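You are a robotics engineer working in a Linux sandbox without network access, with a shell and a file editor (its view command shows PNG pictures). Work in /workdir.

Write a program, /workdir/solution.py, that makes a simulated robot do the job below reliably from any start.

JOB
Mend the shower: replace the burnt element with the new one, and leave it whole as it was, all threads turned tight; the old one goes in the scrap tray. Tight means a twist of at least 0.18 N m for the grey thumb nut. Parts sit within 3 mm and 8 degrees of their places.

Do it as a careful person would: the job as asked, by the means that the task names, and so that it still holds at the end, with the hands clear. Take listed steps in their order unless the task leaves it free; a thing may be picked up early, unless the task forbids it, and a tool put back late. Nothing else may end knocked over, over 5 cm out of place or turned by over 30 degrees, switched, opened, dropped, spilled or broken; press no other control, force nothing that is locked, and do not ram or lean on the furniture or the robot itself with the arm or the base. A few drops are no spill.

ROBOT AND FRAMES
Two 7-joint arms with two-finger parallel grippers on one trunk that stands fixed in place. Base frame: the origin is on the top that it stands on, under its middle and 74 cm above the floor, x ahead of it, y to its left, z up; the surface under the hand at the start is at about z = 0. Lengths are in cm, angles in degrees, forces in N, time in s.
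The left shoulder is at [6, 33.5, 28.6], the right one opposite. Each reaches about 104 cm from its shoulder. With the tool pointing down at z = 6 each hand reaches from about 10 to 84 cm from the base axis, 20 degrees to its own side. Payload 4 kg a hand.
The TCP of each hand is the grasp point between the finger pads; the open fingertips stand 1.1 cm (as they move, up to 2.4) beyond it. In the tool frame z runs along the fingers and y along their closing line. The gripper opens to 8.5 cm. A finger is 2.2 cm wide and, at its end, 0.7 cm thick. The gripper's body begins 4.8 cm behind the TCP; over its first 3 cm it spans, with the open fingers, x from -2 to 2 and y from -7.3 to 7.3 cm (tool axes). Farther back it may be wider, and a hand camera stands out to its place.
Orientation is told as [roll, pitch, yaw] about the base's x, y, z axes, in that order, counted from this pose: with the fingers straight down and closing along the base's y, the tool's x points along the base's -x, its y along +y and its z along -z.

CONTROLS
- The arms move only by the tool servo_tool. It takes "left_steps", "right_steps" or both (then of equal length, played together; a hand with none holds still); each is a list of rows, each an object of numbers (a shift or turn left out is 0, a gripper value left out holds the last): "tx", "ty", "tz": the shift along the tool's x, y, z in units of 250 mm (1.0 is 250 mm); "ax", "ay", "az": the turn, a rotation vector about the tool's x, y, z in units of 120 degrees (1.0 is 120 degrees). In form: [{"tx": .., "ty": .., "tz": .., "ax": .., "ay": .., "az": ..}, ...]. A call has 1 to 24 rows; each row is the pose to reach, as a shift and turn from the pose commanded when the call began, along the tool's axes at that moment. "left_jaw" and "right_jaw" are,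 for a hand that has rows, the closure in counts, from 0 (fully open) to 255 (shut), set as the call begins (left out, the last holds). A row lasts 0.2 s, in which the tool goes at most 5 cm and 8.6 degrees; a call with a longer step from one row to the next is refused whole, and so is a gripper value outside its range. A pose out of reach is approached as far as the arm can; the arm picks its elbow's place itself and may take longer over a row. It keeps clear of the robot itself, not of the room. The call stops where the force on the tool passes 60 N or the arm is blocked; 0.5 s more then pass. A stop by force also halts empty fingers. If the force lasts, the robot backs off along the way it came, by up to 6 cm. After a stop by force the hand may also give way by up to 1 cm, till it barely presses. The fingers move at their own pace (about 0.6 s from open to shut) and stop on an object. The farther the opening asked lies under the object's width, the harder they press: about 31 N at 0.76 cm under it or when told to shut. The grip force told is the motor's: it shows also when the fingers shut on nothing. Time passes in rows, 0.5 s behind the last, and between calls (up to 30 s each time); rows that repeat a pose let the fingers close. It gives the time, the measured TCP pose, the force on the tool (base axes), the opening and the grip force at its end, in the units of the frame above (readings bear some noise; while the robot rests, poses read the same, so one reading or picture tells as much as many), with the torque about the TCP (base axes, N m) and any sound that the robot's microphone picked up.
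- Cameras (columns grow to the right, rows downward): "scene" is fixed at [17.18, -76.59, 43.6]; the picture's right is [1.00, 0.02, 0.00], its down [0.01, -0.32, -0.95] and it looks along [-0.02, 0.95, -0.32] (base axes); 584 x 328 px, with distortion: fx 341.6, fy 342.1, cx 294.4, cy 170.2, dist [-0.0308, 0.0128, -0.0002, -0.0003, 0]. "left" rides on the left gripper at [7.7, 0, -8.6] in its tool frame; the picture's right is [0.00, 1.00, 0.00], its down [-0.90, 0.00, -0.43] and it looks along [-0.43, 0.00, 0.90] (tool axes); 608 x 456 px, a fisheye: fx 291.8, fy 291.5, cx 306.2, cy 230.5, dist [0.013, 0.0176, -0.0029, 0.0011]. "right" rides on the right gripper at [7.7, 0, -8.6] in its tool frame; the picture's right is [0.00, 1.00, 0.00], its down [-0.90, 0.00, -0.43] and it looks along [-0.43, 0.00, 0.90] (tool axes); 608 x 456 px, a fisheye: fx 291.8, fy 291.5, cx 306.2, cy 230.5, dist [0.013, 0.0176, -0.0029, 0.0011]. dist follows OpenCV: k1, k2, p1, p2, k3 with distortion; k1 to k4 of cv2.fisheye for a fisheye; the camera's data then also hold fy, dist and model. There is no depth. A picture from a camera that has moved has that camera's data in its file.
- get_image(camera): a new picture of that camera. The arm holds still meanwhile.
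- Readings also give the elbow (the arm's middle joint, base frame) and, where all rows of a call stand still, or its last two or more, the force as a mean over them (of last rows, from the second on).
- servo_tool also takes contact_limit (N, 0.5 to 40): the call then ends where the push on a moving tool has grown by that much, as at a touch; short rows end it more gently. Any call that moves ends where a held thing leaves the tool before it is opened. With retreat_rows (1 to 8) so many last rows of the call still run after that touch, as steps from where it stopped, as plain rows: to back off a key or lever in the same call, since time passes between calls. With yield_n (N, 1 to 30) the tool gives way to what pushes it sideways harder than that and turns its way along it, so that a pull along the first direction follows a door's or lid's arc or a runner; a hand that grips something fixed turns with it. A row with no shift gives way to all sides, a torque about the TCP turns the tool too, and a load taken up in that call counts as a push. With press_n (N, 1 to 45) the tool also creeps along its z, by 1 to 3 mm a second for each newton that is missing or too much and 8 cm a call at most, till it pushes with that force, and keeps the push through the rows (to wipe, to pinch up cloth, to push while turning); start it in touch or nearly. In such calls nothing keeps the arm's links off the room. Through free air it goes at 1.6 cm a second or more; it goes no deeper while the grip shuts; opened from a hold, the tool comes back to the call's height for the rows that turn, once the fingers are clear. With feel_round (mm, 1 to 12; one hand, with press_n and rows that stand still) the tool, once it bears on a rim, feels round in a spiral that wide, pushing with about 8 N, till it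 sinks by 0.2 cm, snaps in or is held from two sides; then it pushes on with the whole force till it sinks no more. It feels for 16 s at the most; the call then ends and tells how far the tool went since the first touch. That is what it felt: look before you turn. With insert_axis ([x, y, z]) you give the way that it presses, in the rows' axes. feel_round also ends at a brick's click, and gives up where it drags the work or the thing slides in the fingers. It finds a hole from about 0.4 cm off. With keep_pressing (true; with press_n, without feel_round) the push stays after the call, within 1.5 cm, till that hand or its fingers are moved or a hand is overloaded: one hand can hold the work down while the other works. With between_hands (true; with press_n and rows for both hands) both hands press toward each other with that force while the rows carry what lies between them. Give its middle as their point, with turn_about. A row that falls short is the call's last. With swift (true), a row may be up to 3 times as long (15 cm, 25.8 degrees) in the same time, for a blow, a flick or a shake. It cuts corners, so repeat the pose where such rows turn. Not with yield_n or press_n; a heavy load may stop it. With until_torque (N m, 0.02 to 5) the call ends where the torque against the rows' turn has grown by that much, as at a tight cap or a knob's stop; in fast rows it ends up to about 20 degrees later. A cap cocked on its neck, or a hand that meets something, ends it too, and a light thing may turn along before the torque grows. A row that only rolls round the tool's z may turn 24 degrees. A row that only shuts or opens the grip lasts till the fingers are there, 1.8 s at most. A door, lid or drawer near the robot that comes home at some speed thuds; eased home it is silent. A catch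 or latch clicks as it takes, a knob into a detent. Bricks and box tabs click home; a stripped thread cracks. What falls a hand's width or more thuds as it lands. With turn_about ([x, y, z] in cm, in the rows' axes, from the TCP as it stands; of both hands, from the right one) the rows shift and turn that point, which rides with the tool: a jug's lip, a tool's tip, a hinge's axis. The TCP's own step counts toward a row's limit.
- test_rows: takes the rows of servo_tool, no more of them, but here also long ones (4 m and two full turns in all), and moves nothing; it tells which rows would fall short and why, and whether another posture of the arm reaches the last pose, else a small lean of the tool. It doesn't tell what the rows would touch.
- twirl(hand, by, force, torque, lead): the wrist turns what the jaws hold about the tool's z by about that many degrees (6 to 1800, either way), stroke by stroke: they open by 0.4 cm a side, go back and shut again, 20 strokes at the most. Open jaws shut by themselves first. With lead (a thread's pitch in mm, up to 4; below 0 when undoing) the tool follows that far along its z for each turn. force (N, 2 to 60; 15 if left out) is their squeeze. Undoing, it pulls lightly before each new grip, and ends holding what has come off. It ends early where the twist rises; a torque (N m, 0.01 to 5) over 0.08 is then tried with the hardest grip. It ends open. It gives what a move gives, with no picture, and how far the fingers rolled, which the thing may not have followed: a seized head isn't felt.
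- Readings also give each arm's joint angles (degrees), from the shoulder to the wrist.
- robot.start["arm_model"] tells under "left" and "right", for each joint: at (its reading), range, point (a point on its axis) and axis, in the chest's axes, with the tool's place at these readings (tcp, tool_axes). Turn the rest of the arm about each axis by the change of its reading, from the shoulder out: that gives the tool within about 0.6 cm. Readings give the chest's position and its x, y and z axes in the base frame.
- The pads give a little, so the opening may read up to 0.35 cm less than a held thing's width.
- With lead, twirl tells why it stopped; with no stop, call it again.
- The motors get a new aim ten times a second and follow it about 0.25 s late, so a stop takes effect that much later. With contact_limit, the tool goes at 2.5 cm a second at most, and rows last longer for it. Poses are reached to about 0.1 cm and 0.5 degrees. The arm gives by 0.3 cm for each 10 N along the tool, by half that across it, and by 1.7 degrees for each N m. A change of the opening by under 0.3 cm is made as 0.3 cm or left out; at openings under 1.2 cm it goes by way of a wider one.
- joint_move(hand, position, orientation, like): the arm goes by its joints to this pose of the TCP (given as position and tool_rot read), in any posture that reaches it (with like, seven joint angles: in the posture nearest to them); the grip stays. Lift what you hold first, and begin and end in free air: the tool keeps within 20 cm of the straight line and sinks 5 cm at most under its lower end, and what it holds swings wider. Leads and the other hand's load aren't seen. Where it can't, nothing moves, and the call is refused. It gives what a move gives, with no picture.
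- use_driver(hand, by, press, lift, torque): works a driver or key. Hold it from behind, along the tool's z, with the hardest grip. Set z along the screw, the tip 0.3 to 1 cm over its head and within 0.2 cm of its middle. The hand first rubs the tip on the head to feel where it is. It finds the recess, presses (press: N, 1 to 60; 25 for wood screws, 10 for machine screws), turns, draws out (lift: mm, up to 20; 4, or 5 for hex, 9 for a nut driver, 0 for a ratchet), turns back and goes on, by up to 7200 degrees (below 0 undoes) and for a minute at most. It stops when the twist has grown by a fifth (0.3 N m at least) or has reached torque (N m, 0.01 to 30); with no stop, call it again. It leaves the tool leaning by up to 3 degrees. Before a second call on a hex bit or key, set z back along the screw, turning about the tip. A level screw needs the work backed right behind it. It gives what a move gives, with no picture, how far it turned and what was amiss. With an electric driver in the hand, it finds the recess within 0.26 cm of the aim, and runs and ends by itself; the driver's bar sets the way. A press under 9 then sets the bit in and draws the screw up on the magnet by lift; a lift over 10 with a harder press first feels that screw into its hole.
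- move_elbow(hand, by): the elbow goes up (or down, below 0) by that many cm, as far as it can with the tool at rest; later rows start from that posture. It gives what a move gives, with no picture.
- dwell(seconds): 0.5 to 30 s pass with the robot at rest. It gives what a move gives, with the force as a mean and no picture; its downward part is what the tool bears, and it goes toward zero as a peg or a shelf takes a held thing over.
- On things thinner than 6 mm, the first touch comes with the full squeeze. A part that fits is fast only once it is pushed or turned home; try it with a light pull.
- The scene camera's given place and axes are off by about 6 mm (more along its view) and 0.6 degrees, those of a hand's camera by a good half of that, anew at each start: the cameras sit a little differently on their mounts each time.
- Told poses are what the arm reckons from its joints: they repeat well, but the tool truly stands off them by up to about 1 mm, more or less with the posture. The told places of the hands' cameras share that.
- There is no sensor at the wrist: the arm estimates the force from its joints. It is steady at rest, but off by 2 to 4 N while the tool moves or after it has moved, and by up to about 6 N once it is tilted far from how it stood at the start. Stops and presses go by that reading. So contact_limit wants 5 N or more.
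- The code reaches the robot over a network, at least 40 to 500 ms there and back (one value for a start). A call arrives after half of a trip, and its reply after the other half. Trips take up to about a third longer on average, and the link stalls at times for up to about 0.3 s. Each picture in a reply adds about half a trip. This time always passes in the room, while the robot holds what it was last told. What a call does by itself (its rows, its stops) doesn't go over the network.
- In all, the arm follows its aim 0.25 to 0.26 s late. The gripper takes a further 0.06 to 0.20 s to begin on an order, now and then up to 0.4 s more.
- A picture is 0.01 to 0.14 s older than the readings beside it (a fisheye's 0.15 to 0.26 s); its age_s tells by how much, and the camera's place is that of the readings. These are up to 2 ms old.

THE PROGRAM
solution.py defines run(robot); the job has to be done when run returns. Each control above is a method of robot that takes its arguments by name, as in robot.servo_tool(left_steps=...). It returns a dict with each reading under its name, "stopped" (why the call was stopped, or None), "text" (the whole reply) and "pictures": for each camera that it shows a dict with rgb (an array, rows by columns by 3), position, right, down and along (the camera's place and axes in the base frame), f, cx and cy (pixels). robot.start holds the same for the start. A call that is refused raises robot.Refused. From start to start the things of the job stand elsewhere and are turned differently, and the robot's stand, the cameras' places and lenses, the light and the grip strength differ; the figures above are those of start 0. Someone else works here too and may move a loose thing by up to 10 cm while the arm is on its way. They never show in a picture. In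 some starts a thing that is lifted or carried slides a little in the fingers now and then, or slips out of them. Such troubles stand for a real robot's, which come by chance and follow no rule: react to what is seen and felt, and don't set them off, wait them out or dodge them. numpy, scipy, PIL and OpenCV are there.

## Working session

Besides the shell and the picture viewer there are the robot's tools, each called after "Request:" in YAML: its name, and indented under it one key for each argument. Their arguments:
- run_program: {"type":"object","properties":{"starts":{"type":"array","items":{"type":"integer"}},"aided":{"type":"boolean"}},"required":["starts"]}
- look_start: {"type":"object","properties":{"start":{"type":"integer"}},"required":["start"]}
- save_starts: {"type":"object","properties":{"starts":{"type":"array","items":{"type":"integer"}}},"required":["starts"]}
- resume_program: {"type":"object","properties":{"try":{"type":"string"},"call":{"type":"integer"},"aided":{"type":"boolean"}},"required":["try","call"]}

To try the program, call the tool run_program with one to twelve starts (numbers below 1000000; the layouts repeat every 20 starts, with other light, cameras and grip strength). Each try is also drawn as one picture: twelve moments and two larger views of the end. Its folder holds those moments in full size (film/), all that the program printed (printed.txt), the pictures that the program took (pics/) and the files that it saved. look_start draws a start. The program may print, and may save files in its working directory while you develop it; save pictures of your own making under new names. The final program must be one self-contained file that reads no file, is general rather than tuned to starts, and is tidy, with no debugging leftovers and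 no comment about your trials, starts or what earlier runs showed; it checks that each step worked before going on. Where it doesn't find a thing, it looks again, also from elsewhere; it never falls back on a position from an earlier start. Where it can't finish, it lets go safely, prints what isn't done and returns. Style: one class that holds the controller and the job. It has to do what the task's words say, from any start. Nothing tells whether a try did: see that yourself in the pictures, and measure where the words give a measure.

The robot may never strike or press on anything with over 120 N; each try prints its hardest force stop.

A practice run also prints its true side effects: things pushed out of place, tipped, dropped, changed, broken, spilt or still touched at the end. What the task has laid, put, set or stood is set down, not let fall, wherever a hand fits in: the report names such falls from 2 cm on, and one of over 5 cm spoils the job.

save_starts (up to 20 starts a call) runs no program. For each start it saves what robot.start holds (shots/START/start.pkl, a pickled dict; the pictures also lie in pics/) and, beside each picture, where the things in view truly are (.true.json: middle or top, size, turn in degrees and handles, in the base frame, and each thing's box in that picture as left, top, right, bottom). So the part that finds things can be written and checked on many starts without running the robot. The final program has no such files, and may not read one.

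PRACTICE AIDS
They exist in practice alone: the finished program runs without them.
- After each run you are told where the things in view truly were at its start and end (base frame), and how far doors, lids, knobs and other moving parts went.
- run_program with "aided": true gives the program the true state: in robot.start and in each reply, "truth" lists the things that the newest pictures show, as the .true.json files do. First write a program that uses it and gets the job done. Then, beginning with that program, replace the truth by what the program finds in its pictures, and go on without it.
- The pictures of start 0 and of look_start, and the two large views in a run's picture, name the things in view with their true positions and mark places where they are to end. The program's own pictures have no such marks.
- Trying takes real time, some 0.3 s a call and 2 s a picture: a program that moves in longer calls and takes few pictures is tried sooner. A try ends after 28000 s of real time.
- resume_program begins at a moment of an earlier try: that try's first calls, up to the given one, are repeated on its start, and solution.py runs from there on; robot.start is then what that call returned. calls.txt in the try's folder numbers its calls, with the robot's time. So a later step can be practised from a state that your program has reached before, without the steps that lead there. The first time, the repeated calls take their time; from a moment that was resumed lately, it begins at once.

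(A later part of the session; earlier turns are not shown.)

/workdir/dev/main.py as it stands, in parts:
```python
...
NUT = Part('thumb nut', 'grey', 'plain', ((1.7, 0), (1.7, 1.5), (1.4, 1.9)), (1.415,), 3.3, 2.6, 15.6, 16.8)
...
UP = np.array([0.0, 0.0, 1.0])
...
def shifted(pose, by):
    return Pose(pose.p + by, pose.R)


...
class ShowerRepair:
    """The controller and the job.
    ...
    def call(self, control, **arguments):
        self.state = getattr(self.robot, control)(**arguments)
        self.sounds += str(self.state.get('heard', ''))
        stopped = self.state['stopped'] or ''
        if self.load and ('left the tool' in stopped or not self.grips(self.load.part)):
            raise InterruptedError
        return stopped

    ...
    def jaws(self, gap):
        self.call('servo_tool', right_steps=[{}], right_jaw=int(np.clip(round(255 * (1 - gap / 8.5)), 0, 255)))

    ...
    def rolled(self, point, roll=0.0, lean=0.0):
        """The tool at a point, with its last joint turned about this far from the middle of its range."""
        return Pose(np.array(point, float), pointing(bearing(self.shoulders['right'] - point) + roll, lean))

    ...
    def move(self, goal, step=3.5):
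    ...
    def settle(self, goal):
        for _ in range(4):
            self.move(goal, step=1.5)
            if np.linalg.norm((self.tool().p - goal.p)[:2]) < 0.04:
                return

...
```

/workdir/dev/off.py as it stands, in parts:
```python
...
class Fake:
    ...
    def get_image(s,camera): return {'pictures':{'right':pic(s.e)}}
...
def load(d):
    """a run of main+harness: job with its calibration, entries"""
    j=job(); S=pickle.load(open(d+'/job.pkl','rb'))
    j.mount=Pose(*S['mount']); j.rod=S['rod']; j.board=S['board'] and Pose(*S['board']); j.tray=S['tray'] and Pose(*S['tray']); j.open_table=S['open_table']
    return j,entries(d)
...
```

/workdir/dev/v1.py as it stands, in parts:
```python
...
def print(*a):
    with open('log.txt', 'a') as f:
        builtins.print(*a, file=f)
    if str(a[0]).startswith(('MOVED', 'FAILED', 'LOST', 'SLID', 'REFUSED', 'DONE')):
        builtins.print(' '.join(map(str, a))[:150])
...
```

```bash
cd /workdir && python3 - <<'P'
import pickle,glob,collections
d=collections.defaultdict(list)
for f in sorted(glob.glob('runs/0[12]*_start*/log.pkl')):
    try: P=pickle.load(open(f,'rb'))
    except Exception: continue
    if not P or not isinstance(P,list) or not isinstance(P[-1],dict): continue
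    p=P[-1]
    if 'standing_proud thumb nut' in p.get('tag','') and 'fit thumb nut' in p.get('tag','') and p.get('truth'):
        t=[t for t in p['truth'] if t['name']=='grey thumb nut']
        if t: d[int(f.split('start')[1].split('/')[0])%20].append((t[0]['yaw'],t[0]['foot_top_z'][0]))
for k in sorted(d): print(k,d[k])
print(t)
P
cat > dev/measure.py <<'P'

def run(robot):
    job=ShowerRepair(robot)
    def nut():
        r=robot.get_image(camera='right')
        return [t for t in r['truth'] if t['name']=='grey thumb nut'][0]
    t=nut(); print(t)
    job.rod=np.array(t['centre'][:2])
    grip=job.rolled([*job.rod,NUT.seat+NUT.grip],0)
    job.jaws(5.1); job.move(shifted(grip,6*UP)); job.settle(shifted(grip,2*UP)); job.move(grip,0.5)
    job.call('dwell',seconds=1); zero=job.state['right_wrist_torque'][2]
    job.jaws(0); job.call('dwell',seconds=1)
    print('zero',zero,job.state['right_wrist_torque'],job.state['right_finger_force'])
    for way,count in ((-1,6),(1,30)):
        out=[]
        for i in range(count):
            job.call('servo_tool',right_steps=[{'az':-way*1.0/120}]*3)
            tq=job.state['right_wrist_torque'][2]-zero
            out.append('%.1f:%.2f'%(job.state['right_tool_rot'][2],tq))
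            if way<0 and abs(tq)>0.22: break
        print('tighten' if way<0 else 'loosen',' '.join(out),'nut yaw',nut()['yaw'])
P
cat dev/main.py dev/measure.py > solution.py
```

```text
0 [(70.0, 15.6)]
1 [(129.0, 15.6), (75.0, 15.6), (68.0, 15.6)]
2 [(70.0, 15.6), (65.0, 15.6), (38.0, 15.6), (99.0, 15.6)]
3 [(67.0, 15.6), (104.0, 15.6), (65.0, 15.6)]
4 [(64.0, 15.6), (64.0, 15.6), (72.0, 15.6)]
5 [(73.0, 15.6), (155.0, 15.6), (83.0, 15.6)]
6 [(-94.0, 15.6), (-125.0, 15.6), (90.0, 15.6)]
7 [(66.0, 15.6), (-59.0, 15.6)]
8 [(67.0, 15.6), (38.0, 15.6)]
9 [(70.0, 15.6), (42.0, 15.6), (-112.0, 15.6)]
10 [(64.0, 15.6), (121.0, 15.6)]
11 [(62.0, 15.6), (50.0, 15.6), (70.0, 15.6)]
12 [(69.0, 15.6), (-22.0, 15.6), (68.0, 15.6)]
13 [(66.0, 15.6), (73.0, 15.6), (66.0, 15.6)]
14 [(5.0, 15.6), (-120.0, 15.6), (169.0, 15.6), (81.0, 15.6)]
15 [(156.0, 15.6), (-169.0, 15.6), (100.0, 15.6)]
16 [(57.0, 15.6), (69.0, 15.6)]
17 [(-50.0, 15.6), (119.0, 15.6), (158.0, 15.6)]
18 [(74.0, 15.6), (-120.0, 15.6), (71.0, 15.6)]
19 [(90.0, 15.6), (67.0, 15.6), (66.0, 15.6)]
[{'name': 'grey thumb nut', 'centre': [21.5, 0.0, 16.5], 'size': [3.4, 3.4, 1.9], 'yaw': 65.0, 'tilt': 0, 'foot_top_z': [15.6, 17.5]}]
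```

Request:
resume_program:
  try: "027_start117"
  call: 404
  aided: true

```text
start 117: the program crashed; ended at 872 s after 0 calls; force stops 0; side effects: none; picture: runs/029_start117/film.png
truly, at the start (base frame, cm): shower rose middle [26.5, 10.0, 12.4], turned -90.0 degrees; new element middle [30.9, 31.9, 2.2], turned 89.0 degrees; grey thumb nut middle [26.5, 10.0, 16.5], turned -90.0 degrees; scrap top [24.6, -10.7, 0.4], turned -62.0 degrees; leaflet middle [47.3, 6.7, 13.3], turned -86.0 degrees; scrap tray middle [24.6, -10.7, 1.5], turned -62.0 degrees
truly, at the end (base frame, cm): shower rose middle [26.5, 10.0, 12.4], turned -90.0 degrees; new element middle [26.5, 10.0, 10.0], turned 30.0 degrees; grey thumb nut middle [26.5, 10.0, 16.5], turned 158.0 degrees; burnt element middle [24.8, -11.1, 2.6], turned -109.0 degrees; scrap top [24.6, -10.7, 0.4], turned -62.0 degrees; leaflet middle [47.3, 6.7, 13.3], turned -86.0 degrees; scrap tray middle [24.6, -10.7, 1.5], turned -62.0 degrees
Traceback (most recent call last):
  File "solution.py", line 1154, in run
    job=ShowerRepair(robot)
  File "solution.py", line 198, in __init__
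    camera = robot.start['pictures']['right']
             ~~~~~~~~~~~~~~~~~~~~~~~^^^^^^^^^
KeyError: 'right'
```

```bash
cd /workdir && cmp dev/main.py dev/main_v4.py && cmp dev/main.py runs/028_start124/solution.py && cat > dev/measure.py <<'P'

class Probe(ShowerRepair):
    def __init__(self, robot):
        self.robot=robot; self.state=robot.start; self.load=None; self.sounds=''
        self.shoulders={'right':np.array([6,-33.5,28.6]),'left':np.array([6,33.5,28.6])}
def run(robot):
    job=Probe(robot)
    def nut():
        r=robot.get_image(camera='right')
        return [t for t in r['truth'] if t['name']=='grey thumb nut'][0]
    t=nut(); print(t)
    job.rod=np.array(t['centre'][:2])
    grip=job.rolled([*job.rod,NUT.seat+NUT.grip],0)
    job.jaws(5.1); job.move(shifted(grip,6*UP)); job.settle(shifted(grip,2*UP)); job.move(grip,0.5)
    job.call('dwell',seconds=1); zero=job.state['right_wrist_torque'][2]
    job.jaws(0); job.call('dwell',seconds=1)
    print('zero',zero,job.state['right_wrist_torque'],job.state['right_finger_force'])
    for way,count in ((-1,14),(1,36)):
        out=[]
        for i in range(count):
            job.call('servo_tool',right_steps=[{'az':-way*1.0/120}]*3)
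            tq=job.state['right_wrist_torque'][2]-zero
            out.append('%.1f:%.2f'%(job.state['right_tool_rot'][2],tq))
            if way<0 and abs(tq)>0.22: break
        print('tighten' if way<0 else 'loosen',' '.join(out),'nut yaw',nut()['yaw'])
    job.jaws(6); job.move(shifted(grip,8*UP))
P
cat dev/main.py dev/measure.py > solution.py
```

```text
(no output)
```

Request:
resume_program:
  try: "027_start117"
  call: 404
  aided: true

```text
start 117: the program ran to its end; ended at 945 s after 59 calls; force stops 0; side effects: none; picture: runs/030_start117/film.png
truly, at the start (base frame, cm): shower rose middle [26.5, 10.0, 12.4], turned -90.0 degrees; new element middle [30.9, 31.9, 2.2], turned 89.0 degrees; grey thumb nut middle [26.5, 10.0, 16.5], turned -90.0 degrees; scrap top [24.6, -10.7, 0.4], turned -62.0 degrees; leaflet middle [47.3, 6.7, 13.3], turned -86.0 degrees; scrap tray middle [24.6, -10.7, 1.5], turned -62.0 degrees
truly, at the end (base frame, cm): shower rose middle [26.5, 10.0, 12.4], turned -90.0 degrees; grey thumb nut middle [26.5, 10.0, 16.5], turned -166.0 degrees; burnt element middle [24.8, -11.1, 2.6], turned -109.0 degrees; scrap top [24.6, -10.7, 0.4], turned -62.0 degrees; leaflet middle [47.3, 6.7, 13.3], turned -86.0 degrees; scrap tray middle [24.6, -10.7, 1.5], turned -62.0 degrees
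{'name': 'grey thumb nut', 'centre': [26.5, 10.0, 16.5], 'size': [3.4, 3.4, 1.9], 'yaw': 158.0, 'tilt': 0, 'foot_top_z': [15.6, 17.5]}
zero 0.08 [-0.32, -0.28, 0.19] 24.5
tighten -115.9:0.06 -117.1:0.00 -117.9:0.10 -119.0:-0.06 -119.9:0.12 -121.2:0.09 -122.3:0.11 -123.2:0.09 -124.2:0.02 -125.0:0.27 nut yaw 158.0
loosen -124.8:-0.19 -123.8:-0.36 -122.7:-0.35 -122.0:-0.20 -120.6:-0.16 -119.8:-0.19 -118.8:-0.17 -117.9:-0.28 -116.5:-0.21 -115.7:-0.19 -114.9:-0.22 -113.5:-0.13 -112.7:-0.22 -111.8:-0.09 -110.4:-0.11 -109.9:-0.14 -108.7:-0.10 -107.8:-0.03 -106.6:-0.09 -105.7:-0.01 -104.8:-0.05 -103.6:-0.03 -102.7:-0.04 -101.8:-0.04 -100.6:-0.05 -99.5:-0.03 -98.6:-0.10 -97.6:-0.09 -96.7:-0.17 -95.7:-0.13 -94.7:-0.08 -93.7:-0.04 -92.5:-0.06 -91.5:-0.08 -90.6:-0.02 -89.6:0.04 nut yaw -166.0
```

Request:
resume_program:
  try: "028_start125"
  call: 374
  aided: true

```text
start 125: the program ran to its end; ended at 871 s after 52 calls; force stops 0; side effects: none; picture: runs/031_start125/film.png
truly, at the start (base frame, cm): shower rose middle [26.5, 0.0, 12.4], turned -90.0 degrees; new element middle [25.9, 17.7, 2.2], turned -24.0 degrees; grey thumb nut middle [26.5, 0.0, 16.5], turned -90.0 degrees; scrap top [30.1, -22.6, 0.4], turned -95.0 degrees; scrap tray middle [30.1, -22.6, 1.5], turned -95.0 degrees; leaflet middle [57.9, -2.6, 13.3], turned -71.0 degrees
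truly, at the end (base frame, cm): shower rose middle [26.5, 0.0, 12.4], turned -90.0 degrees; new element middle [26.5, 0.0, 10.0], turned -92.0 degrees; grey thumb nut middle [26.5, 0.0, 16.5], turned 137.0 degrees; burnt element middle [29.6, -22.7, 2.6], turned -134.0 degrees; scrap top [30.1, -22.6, 0.4], turned -95.0 degrees; scrap tray middle [30.1, -22.6, 1.5], turned -95.0 degrees; leaflet middle [57.9, -2.6, 13.3], turned -71.0 degrees
{'name': 'grey thumb nut', 'centre': [26.5, 0.0, 16.5], 'size': [3.4, 3.4, 1.9], 'yaw': 101.0, 'tilt': 0, 'foot_top_z': [15.6, 17.5]}
zero -0.04 [0.01, -0.29, 0.19] 30.3
tighten -122.2:0.27 nut yaw 101.0
loosen -121.6:0.11 -120.8:-0.25 -119.8:-0.25 -118.7:-0.05 -117.8:0.14 -116.6:-0.08 -115.8:0.00 -114.6:-0.18 -113.7:-0.28 -112.6:-0.26 -111.9:-0.18 -110.7:-0.21 -109.7:-0.19 -108.8:-0.15 -107.5:-0.28 -106.7:-0.13 -105.7:-0.16 -104.7:-0.14 -103.6:-0.13 -102.7:-0.12 -101.7:-0.14 -100.6:-0.10 -99.7:-0.07 -98.5:-0.03 -97.6:0.05 -96.7:-0.10 -95.6:-0.03 -94.7:-0.12 -93.6:0.00 -92.7:0.05 -91.5:0.00 -90.6:-0.06 -89.6:0.01 -88.5:0.04 -87.6:0.03 -86.6:-0.01 nut yaw 137.0
```

Request:
resume_program:
  try: "028_start127"
  call: 376
  aided: true

```text
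start 127: the program ran to its end; ended at 877 s after 53 calls; force stops 0; side effects: none; picture: runs/032_start127/film.png
truly, at the start (base frame, cm): shower rose middle [21.5, 0.0, 12.4], turned -90.0 degrees; new element middle [9.2, -1.5, 2.2], turned -154.0 degrees; grey thumb nut middle [21.5, 0.0, 16.5], turned -90.0 degrees; scrap top [9.7, -13.7, 0.4], turned -76.0 degrees; leaflet middle [56.0, 2.5, 13.3], turned -103.0 degrees
truly, at the end (base frame, cm): shower rose middle [21.5, 0.0, 12.4], turned -90.0 degrees; new element middle [21.5, 0.0, 10.0], turned -90.0 degrees; grey thumb nut middle [21.5, 0.0, 16.5], turned 84.0 degrees; burnt element middle [10.0, -13.5, 2.6], turned -140.0 degrees; scrap top [9.7, -13.7, 0.4], turned -76.0 degrees; scrap tray middle [9.7, -13.7, 1.5], turned -76.0 degrees; leaflet middle [56.0, 2.5, 13.3], turned -103.0 degrees
{'name': 'grey thumb nut', 'centre': [21.5, 0.0, 16.5], 'size': [3.4, 3.4, 1.9], 'yaw': 63.0, 'tilt': 0, 'foot_top_z': [15.6, 17.5]}
zero 0.03 [-0.29, 0.21, 0.09] 29.3
tighten -115.6:0.14 -116.6:0.25 nut yaw 63.0
loosen -116.4:-0.13 -115.3:-0.35 -114.4:-0.36 -113.2:-0.15 -112.4:-0.22 -111.0:-0.02 -110.1:-0.30 -109.1:0.01 -108.2:-0.27 -107.1:-0.27 -106.2:-0.23 -104.9:-0.11 -104.1:-0.17 -103.2:-0.07 -102.3:-0.18 -101.1:-0.10 -100.2:-0.38 -99.0:-0.25 -98.1:-0.05 -97.3:-0.14 -96.0:0.00 -95.1:-0.12 -94.3:-0.10 -93.2:-0.23 -92.1:-0.18 -91.1:-0.25 -90.2:-0.20 -88.9:-0.16 -88.0:-0.03 -87.1:-0.01 -86.1:0.04 -85.1:0.00 -84.2:0.03 -83.0:-0.06 -82.2:-0.12 -81.0:-0.11 nut yaw 84.0
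```

```bash
cd /workdir && cp dev/main.py solution.py && cmp solution.py runs/028_start124/solution.py && for s in $(seq 124 135); do d=runs/028_start$s; echo $s pics $(ls $d/pics/*right.png | wc -l) calls $(wc -l < $d/calls.txt) twirls $(grep -c twirl $d/calls.txt) "$(cat $d/printed.txt)"; done; ls runs/028_start125/pics | head -8; ls runs/028_start125/pics | tail -4; ls runs/028_start125/film
```

```text
124 pics 66 calls 402 twirls 10 The shower is mended.
125 pics 59 calls 374 twirls 10 The shower is mended.
126 pics 62 calls 375 twirls 10 The shower is mended.
127 pics 62 calls 376 twirls 10 The shower is mended.
128 pics 62 calls 374 twirls 10 The shower is mended.
129 pics 59 calls 365 twirls 10 The shower is mended.
130 pics 60 calls 373 twirls 10 The shower is mended.
131 pics 62 calls 377 twirls 10 The shower is mended.
132 pics 62 calls 375 twirls 10 The shower is mended.
133 pics 59 calls 357 twirls 10 The shower is mended.
134 pics 62 calls 370 twirls 10 The shower is mended.
135 pics 63 calls 414 twirls 10 The shower is mended.
000_left.json
000_left.png
000_right.json
000_right.png
000_scene.json
000_scene.png
006_right.json
006_right.png
379_right.json
379_right.png
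403_right.json
403_right.png
00_0s.png
01_21s.png
02_40s.png
03_61s.png
04_205s.png
05_308s.png
06_360s.png
07_424s.png
08_495s.png
09_579s.png
10_726s.png
11_811s.png
```

```bash
cd /workdir && python3 - <<'P'
import glob,json,numpy as np,re
from PIL import Image,ImageDraw
# for each try: the views over the rod (hand empty, at the inspection height) after the contacts look
rows=[]
for s in range(124,136):
    d='runs/028_start%d'%s
    fs=sorted(glob.glob(d+'/pics/*_right.png'),key=lambda f:int(re.findall(r'(\d+)_right',f)[0]))
    P=[np.array(json.load(open(f[:-3]+'json'))['position']) for f in fs]
    ref=P[-1]
    idx=[i for i,p in enumerate(P) if np.linalg.norm(p-ref)<0.8 and i>12]
    print(s,len(fs),idx)
    rows.append((s,[fs[i] for i in idx]))
W=200
n=max(len(r[1]) for r in rows)
for half in (0,1):
    im=Image.new('RGB',(W*n,W*6))
    for r,(s,fs) in enumerate(rows[6*half:6*half+6]):
        for c,f in enumerate(fs):
            t=Image.open(f).crop((206,130,406,330)); ImageDraw.Draw(t).text((2,2),str(s),fill='yellow'); im.paste(t,(c*W,r*W))
    im.save('check_%d.png'%half)
P
```

```text
124 66 [18, 21, 27, 38, 44, 45, 57, 65]
125 59 [18, 21, 27, 38, 44, 45, 51, 58]
126 62 [18, 21, 30, 41, 47, 48, 54, 61]
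127 62 [18, 21, 30, 41, 47, 48, 54, 61]
128 62 [18, 21, 30, 41, 47, 48, 54, 61]
129 59 [18, 21, 27, 38, 44, 45, 51, 58]
130 60 [15, 19, 22, 28, 39, 45, 46, 52, 59]
131 62 [18, 21, 30, 41, 47, 48, 54, 61]
132 62 [18, 21, 30, 41, 47, 48, 54, 61]
133 59 [18, 21, 27, 38, 44, 45, 51, 58]
134 62 [18, 21, 30, 41, 47, 48, 54, 61]
135 63 [18, 21, 30, 41, 47, 48, 54, 62]
```

View /workdir/check_0.png

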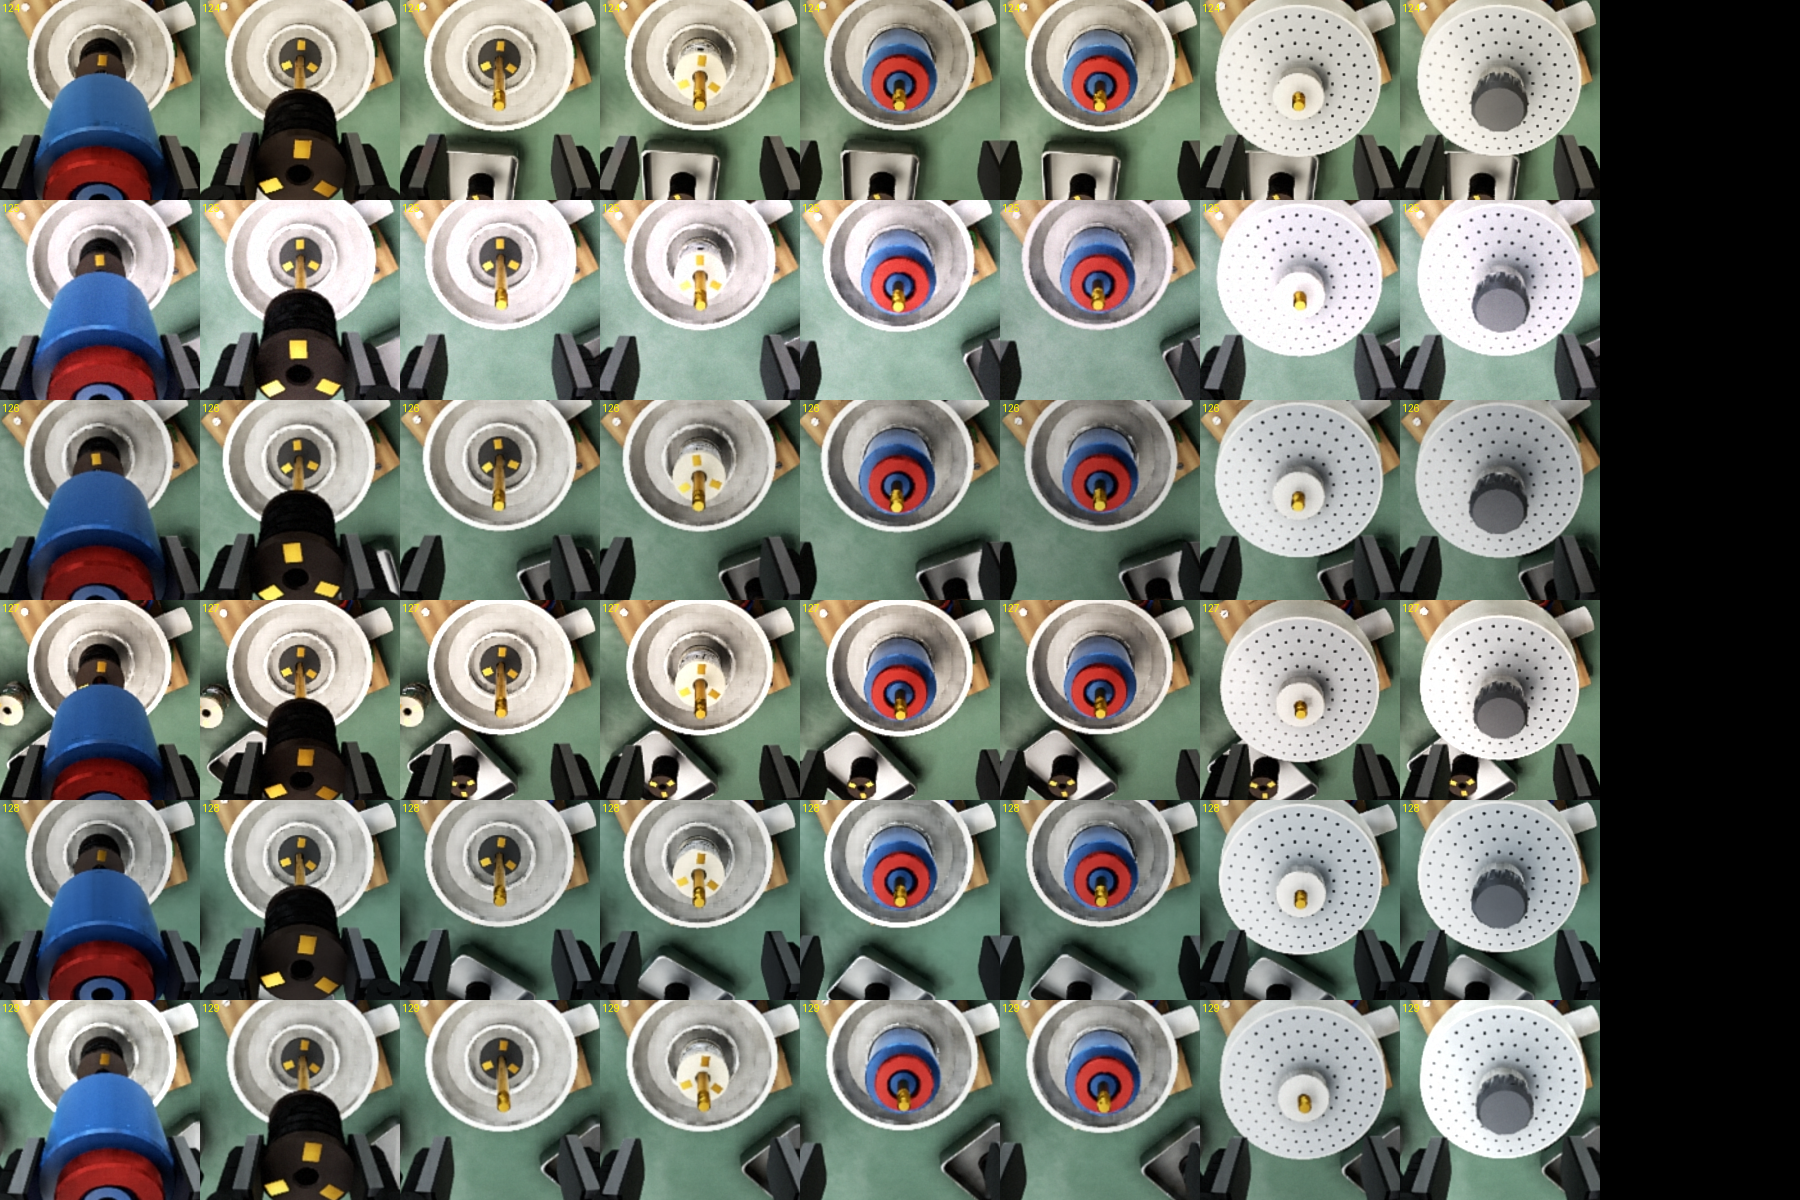

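View /workdir/check_1.png

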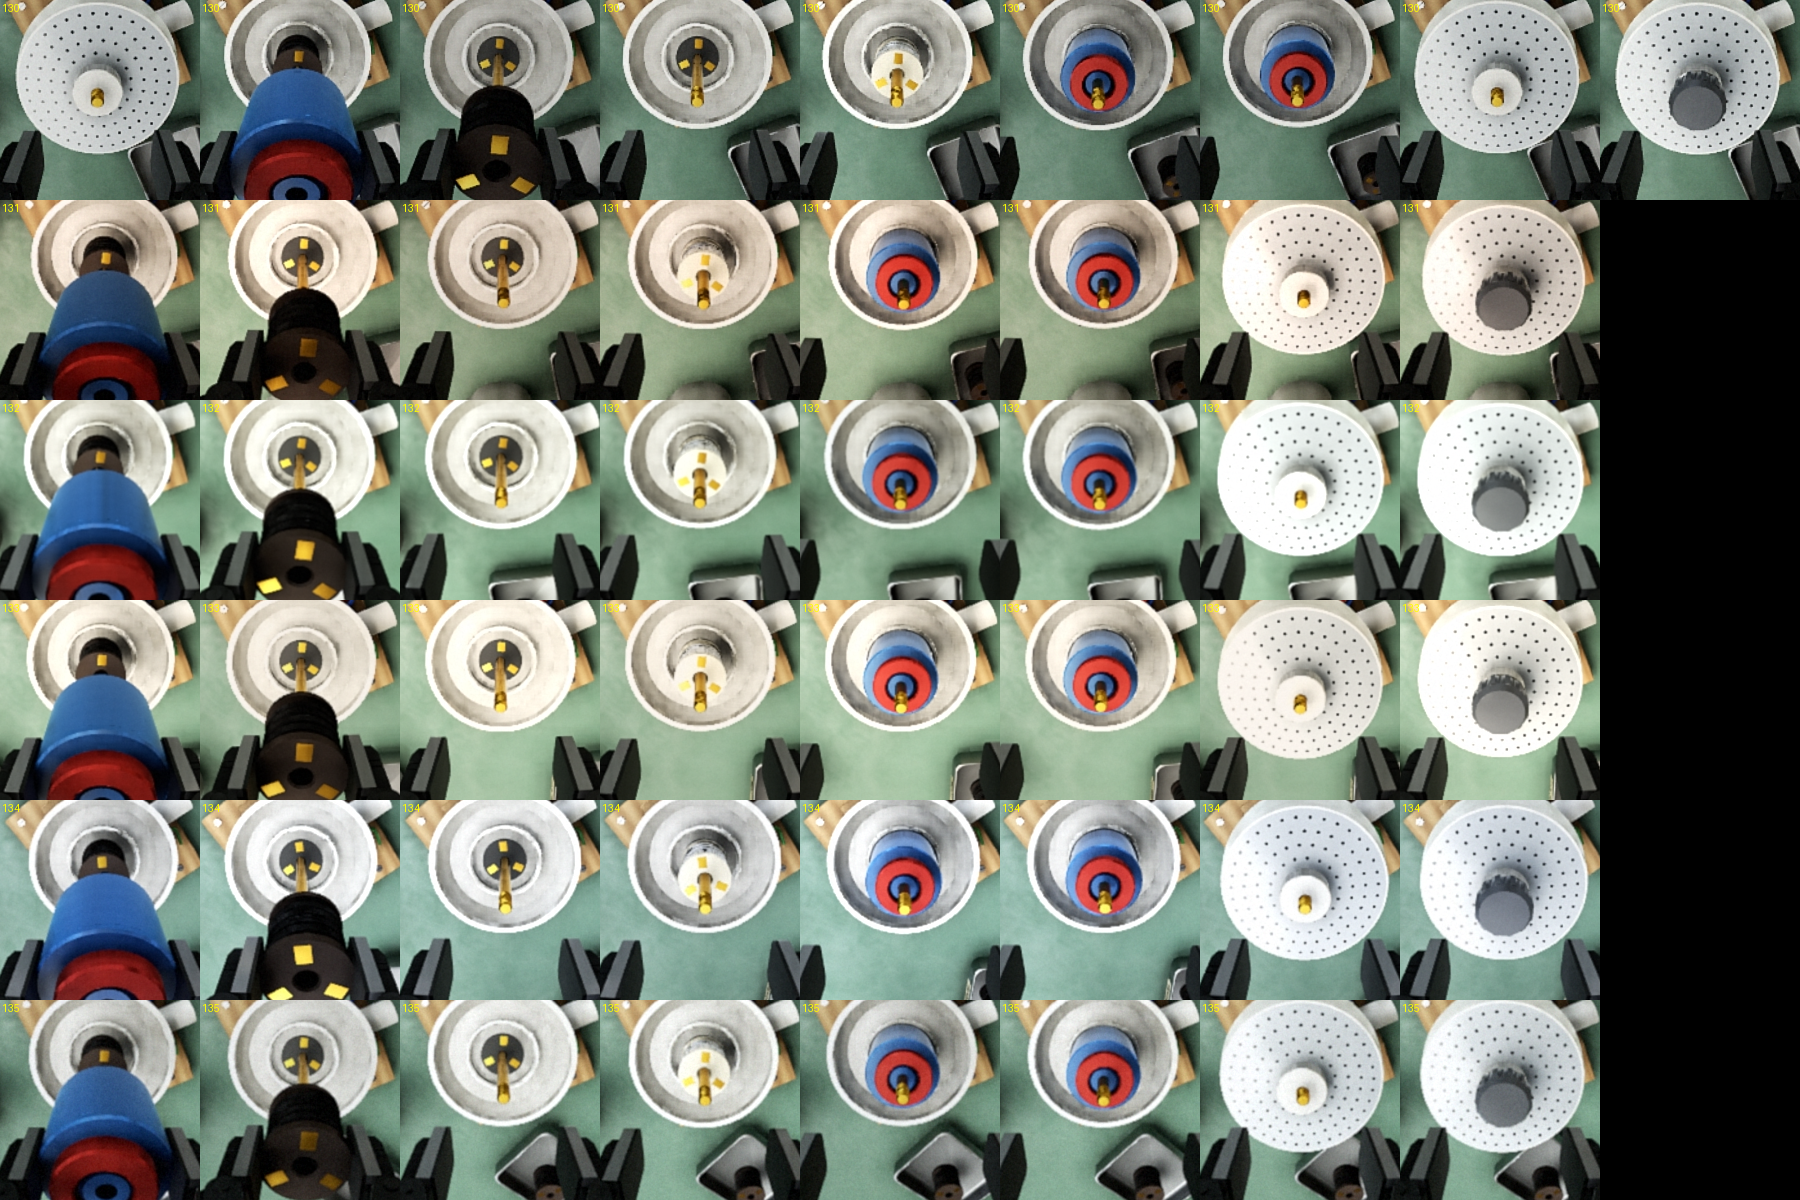

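```bash
cd /workdir && cat > dev/strip.py <<'P'
import glob,json,re,sys,numpy as np
from PIL import Image,ImageDraw
out,specs=sys.argv[1],sys.argv[2:]
tiles=[]
for sp in specs:
    d,a,b=sp.split(':')
    fs=sorted(glob.glob('runs/'+d+'/pics/*_right.png'),key=lambda f:int(re.findall(r'(\d+)_right',f)[0]))
    for i in range(int(a),min(int(b),len(fs))):
        t=Image.open(fs[i]).convert('RGB').resize((304,228)); p=json.load(open(fs[i][:-3]+'json'))['position']
        ImageDraw.Draw(t).text((2,2),'%s #%d cam %s'%(d[-3:],i,np.round(p)),fill='yellow'); tiles.append(t)
im=Image.new('RGB',(304*6,228*-(-len(tiles)//6)))
for k,t in enumerate(tiles): im.paste(t,(304*(k%6),228*(k//6)))
im.save(out)
P
python3 dev/strip.py extra_a.png 028_start124:46:58 028_start130:12:18 028_start135:55:63
```

```text
(no output)
```

View /workdir/extra_a.png

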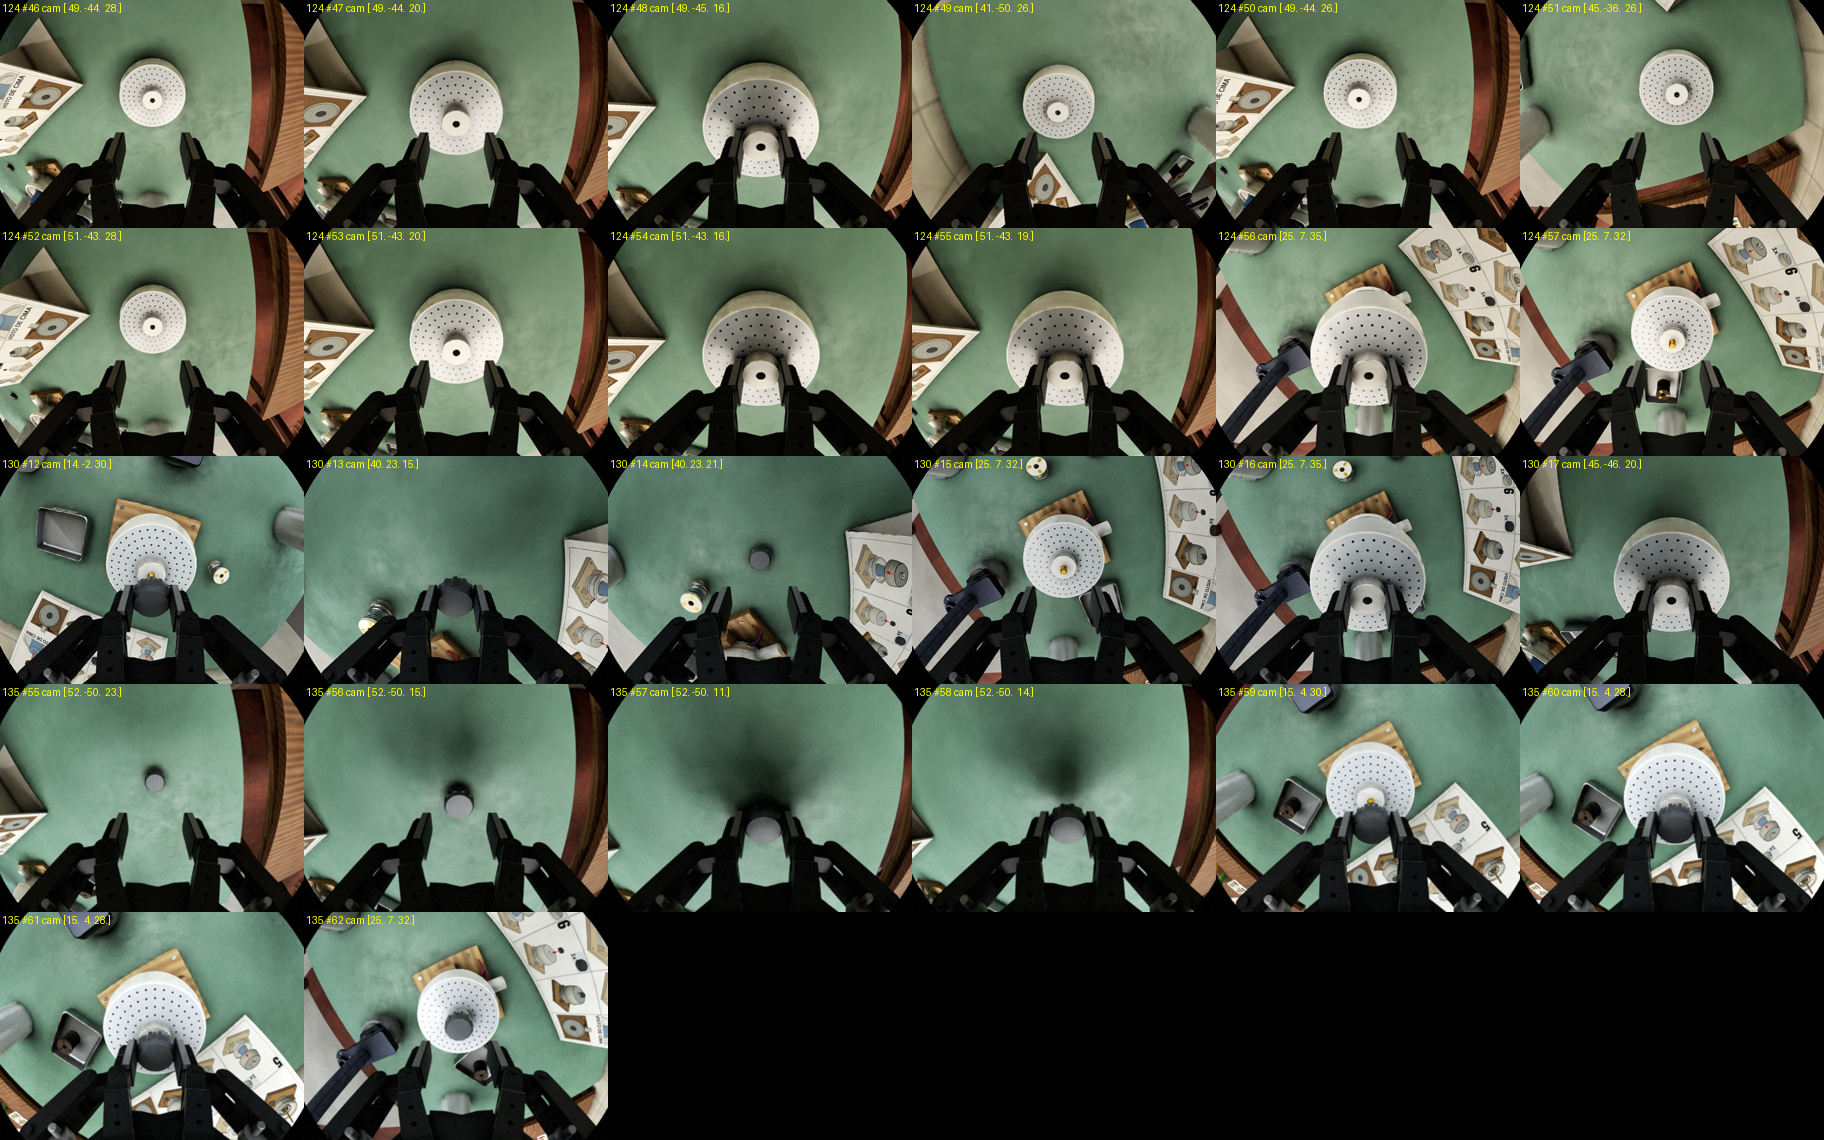

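Request:
run_program:
  starts: [136,137,138,139,140,141,142,143]

```text
start 136: the program ran to its end; ended at 854 s after 408 calls; force stops 0; side effects: none; picture: runs/033_start136/film.png
truly, at the start (base frame, cm): shower rose middle [21.5, 5.0, 12.4], turned -90.0 degrees; new element middle [31.9, 15.9, 2.2], turned 131.0 degrees; grey thumb nut middle [21.5, 5.0, 16.5], turned -90.0 degrees; scrap top [11.4, -17.8, 0.4], turned -98.0 degrees; leaflet middle [59.4, 3.7, 13.3], turned -87.0 degrees
truly, at the end (base frame, cm): shower rose middle [21.5, 5.0, 12.4], turned -90.0 degrees; new element middle [21.5, 5.0, 10.0], turned 151.0 degrees; grey thumb nut middle [21.5, 5.0, 16.5], turned 82.0 degrees; burnt element middle [10.0, -18.2, 2.6], turned -143.0 degrees; scrap top [11.4, -17.8, 0.4], turned -98.0 degrees; scrap tray middle [11.4, -17.8, 1.5], turned -98.0 degrees
The shower is mended.

start 137: the program ran to its end; ended at 830 s after 378 calls; force stops 0; side effects: none; picture: runs/033_start137/film.png
truly, at the start (base frame, cm): shower rose middle [26.5, 10.0, 12.4], turned -90.0 degrees; new element middle [30.9, 31.9, 2.2], turned 89.0 degrees; grey thumb nut middle [26.5, 10.0, 16.5], turned -90.0 degrees; scrap top [24.6, -10.7, 0.4], turned -62.0 degrees; leaflet middle [47.3, 6.7, 13.3], turned -86.0 degrees; scrap tray middle [24.6, -10.7, 1.5], turned -62.0 degrees
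truly, at the end (base frame, cm): shower rose middle [26.5, 10.0, 12.4], turned -95.0 degrees; new element middle [26.5, 10.0, 10.0], turned 31.0 degrees; grey thumb nut middle [26.5, 10.0, 16.5], turned 34.0 degrees; burnt element middle [24.5, -11.0, 2.6], turned -110.0 degrees; scrap top [24.6, -10.7, 0.4], turned -62.0 degrees; leaflet middle [47.3, 6.7, 13.3], turned -86.0 degrees; scrap tray middle [24.6, -10.7, 1.5], turned -62.0 degrees
The shower is mended.

start 138: the program ran to its end; ended at 873 s after 362 calls; force stops 0; side effects: none; picture: runs/033_start138/film.png
truly, at the start (base frame, cm): shower rose middle [21.5, 10.0, 12.4], turned -90.0 degrees; new element middle [12.2, 24.1, 2.2], turned 127.0 degrees; grey thumb nut middle [21.5, 10.0, 16.5], turned -90.0 degrees; scrap top [28.4, -14.7, 0.4], turned -91.0 degrees; leaflet middle [49.5, 0.4, 13.3], turned -98.0 degrees; scrap tray middle [28.4, -14.7, 1.5], turned -91.0 degrees
truly, at the end (base frame, cm): shower rose middle [21.5, 10.0, 12.4], turned -94.0 degrees; new element middle [21.5, 10.0, 10.0], turned -90.0 degrees; grey thumb nut middle [21.5, 10.0, 16.5], turned 70.0 degrees; burnt element middle [28.6, -14.7, 2.6], turned -10.0 degrees; scrap top [28.4, -14.7, 0.4], turned -91.0 degrees; leaflet middle [49.5, 0.4, 13.3], turned -98.0 degrees; scrap tray middle [28.4, -14.7, 1.5], turned -91.0 degrees
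The shower is mended.

start 139: the program ran to its end; ended at 912 s after 378 calls; force stops 0; side effects: none; picture: runs/033_start139/film.png
truly, at the start (base frame, cm): shower rose middle [26.5, 0.0, 12.4], turned -90.0 degrees; new element middle [22.9, 21.9, 2.2], turned -142.0 degrees; grey thumb nut middle [26.5, 0.0, 16.5], turned -90.0 degrees; scrap top [23.2, -25.6, 0.4], turned -53.0 degrees; leaflet middle [57.9, 9.3, 13.3], turned -90.0 degrees; scrap tray middle [23.2, -25.6, 1.5], turned -53.0 degrees
truly, at the end (base frame, cm): shower rose middle [26.5, 0.0, 12.4], turned -89.0 degrees; new element middle [26.5, 0.0, 10.0], turned 149.0 degrees; grey thumb nut middle [26.5, 0.0, 16.5], turned 65.0 degrees; burnt element middle [22.4, -26.3, 2.6], turned -103.0 degrees; scrap top [23.2, -25.6, 0.4], turned -53.0 degrees; leaflet middle [57.9, 9.3, 13.3], turned -90.0 degrees; scrap tray middle [23.2, -25.6, 1.5], turned -53.0 degrees
The shower is mended.

start 140: the program ran to its end; ended at 881 s after 378 calls; force stops 0; side effects: none; picture: runs/033_start140/film.png
truly, at the start (base frame, cm): shower rose middle [21.5, 10.0, 12.4], turned -90.0 degrees; new element middle [19.8, 27.4, 2.2], turned 166.0 degrees; grey thumb nut middle [21.5, 10.0, 16.5], turned -90.0 degrees; scrap top [16.6, -15.6, 0.4], turned -66.0 degrees; leaflet middle [50.2, 6.9, 13.3], turned -74.0 degrees; scrap tray middle [16.6, -15.6, 1.5], turned -66.0 degrees
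truly, at the end (base frame, cm): shower rose middle [21.5, 10.0, 12.4], turned -93.0 degrees; new element middle [21.5, 10.0, 10.0], turned 148.0 degrees; grey thumb nut middle [21.5, 10.0, 16.5], turned 71.0 degrees; burnt element middle [15.5, -16.5, 2.6], turned -131.0 degrees; scrap top [16.6, -15.6, 0.4], turned -66.0 degrees; leaflet middle [50.2, 6.9, 13.3], turned -74.0 degrees; scrap tray middle [16.6, -15.6, 1.5], turned -66.0 degrees
The shower is mended.

start 141: the program ran to its end; ended at 840 s after 362 calls; force stops 0; side effects: none; picture: runs/033_start141/film.png
truly, at the start (base frame, cm): shower rose middle [21.5, 5.0, 12.4], turned -90.0 degrees; new element middle [25.1, 20.2, 2.2], turned -37.0 degrees; grey thumb nut middle [21.5, 5.0, 16.5], turned -90.0 degrees; scrap top [10.9, -13.5, 0.4], turned -81.0 degrees; leaflet middle [53.2, 16.6, 13.3], turned -72.0 degrees
truly, at the end (base frame, cm): shower rose middle [21.5, 5.0, 12.4], turned -90.0 degrees; new element middle [21.5, 5.0, 10.0], turned -91.0 degrees; grey thumb nut middle [21.5, 5.0, 16.5], turned 68.0 degrees; burnt element middle [9.6, -14.2, 2.6], turned -126.0 degrees; scrap top [10.9, -13.5, 0.4], turned -81.0 degrees; scrap tray middle [10.9, -13.5, 1.5], turned -81.0 degrees; leaflet middle [53.2, 16.6, 13.3], turned -72.0 degrees
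The shower is mended.

start 142: the program ran to its end; ended at 907 s after 405 calls; force stops 0; side effects: none; picture: runs/033_start142/film.png
truly, at the start (base frame, cm): shower rose middle [21.5, 5.0, 12.4], turned -90.0 degrees; new element middle [23.4, 24.6, 2.2], turned 102.0 degrees; grey thumb nut middle [21.5, 5.0, 16.5], turned -90.0 degrees; scrap top [25.2, -13.7, 0.4], turned -99.0 degrees; leaflet middle [44.4, 10.7, 13.3], turned -90.0 degrees; scrap tray middle [25.2, -13.7, 1.5], turned -99.0 degrees
truly, at the end (base frame, cm): shower rose middle [21.5, 5.0, 12.4], turned -90.0 degrees; new element middle [21.5, 5.0, 10.0], turned 150.0 degrees; grey thumb nut middle [21.5, 5.0, 16.5], turned 103.0 degrees; burnt element middle [25.2, -13.7, 2.6], turned -173.0 degrees; scrap top [25.2, -13.7, 0.4], turned -99.0 degrees; leaflet middle [44.4, 10.7, 13.3], turned -90.0 degrees; scrap tray middle [25.2, -13.7, 1.5], turned -99.0 degrees
The shower is mended.

start 143: the program ran to its end; ended at 876 s after 373 calls; force stops 0; side effects: none; picture: runs/033_start143/film.png
truly, at the start (base frame, cm): shower rose middle [21.5, 0.0, 12.4], turned -90.0 degrees; new element middle [25.8, 15.0, 2.2], turned -30.0 degrees; grey thumb nut middle [21.5, 0.0, 16.5], turned -90.0 degrees; scrap top [19.1, -22.3, 0.4], turned -73.0 degrees; leaflet middle [46.8, -0.9, 13.3], turned -81.0 degrees
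truly, at the end (base frame, cm): shower rose middle [21.5, 0.0, 12.4], turned -90.0 degrees; new element middle [21.5, 0.0, 10.0], turned -89.0 degrees; grey thumb nut middle [21.5, 0.0, 16.5], turned 67.0 degrees; burnt element middle [18.3, -23.2, 2.6], turned -125.0 degrees; scrap top [19.1, -22.3, 0.4], turned -73.0 degrees; leaflet middle [46.8, -0.9, 13.3], turned -81.0 degrees; scrap tray middle [19.1, -22.3, 1.5], turned -73.0 degrees
The shower is mended.
```

```bash
cd /workdir && python3 - <<'P'
import glob,json,numpy as np,re
from PIL import Image,ImageDraw
rows=[]
for s in range(136,144):
    d='runs/033_start%d'%s
    fs=sorted(glob.glob(d+'/pics/*_right.png'),key=lambda f:int(re.findall(r'(\d+)_right',f)[0]))
    P=[np.array(json.load(open(f[:-3]+'json'))['position']) for f in fs]
    idx=[i for i,p in enumerate(P) if np.linalg.norm(p-P[-1])<0.8 and i>12]
    print(s,len(fs),idx)
    rows.append((s,[fs[i] for i in idx]))
W=170
n=max(len(r[1]) for r in rows)
im=Image.new('RGB',(W*n,W*8))
for r,(s,fs) in enumerate(rows):
    for c,f in enumerate(fs):
        t=Image.open(f).crop((206,130,406,330)).resize((W,W)); ImageDraw.Draw(t).text((2,2),str(s),fill='yellow'); im.paste(t,(c*W,r*W))
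im.save('check_2.png')
P
cmp solution.py runs/033_start143/solution.py && echo same
```

```text
136 70 [18, 21, 30, 41, 47, 48, 54, 69]
137 60 [15, 19, 22, 28, 39, 45, 46, 52, 59]
138 59 [18, 21, 27, 38, 44, 45, 51, 58]
139 63 [18, 21, 27, 38, 44, 45, 51, 62]
140 62 [18, 21, 30, 41, 47, 48, 54, 61]
141 62 [18, 21, 30, 41, 47, 48, 54, 61]
142 59 [18, 21, 27, 38, 44, 45, 51, 58]
143 62 [18, 21, 30, 41, 47, 48, 54, 61]
same
```

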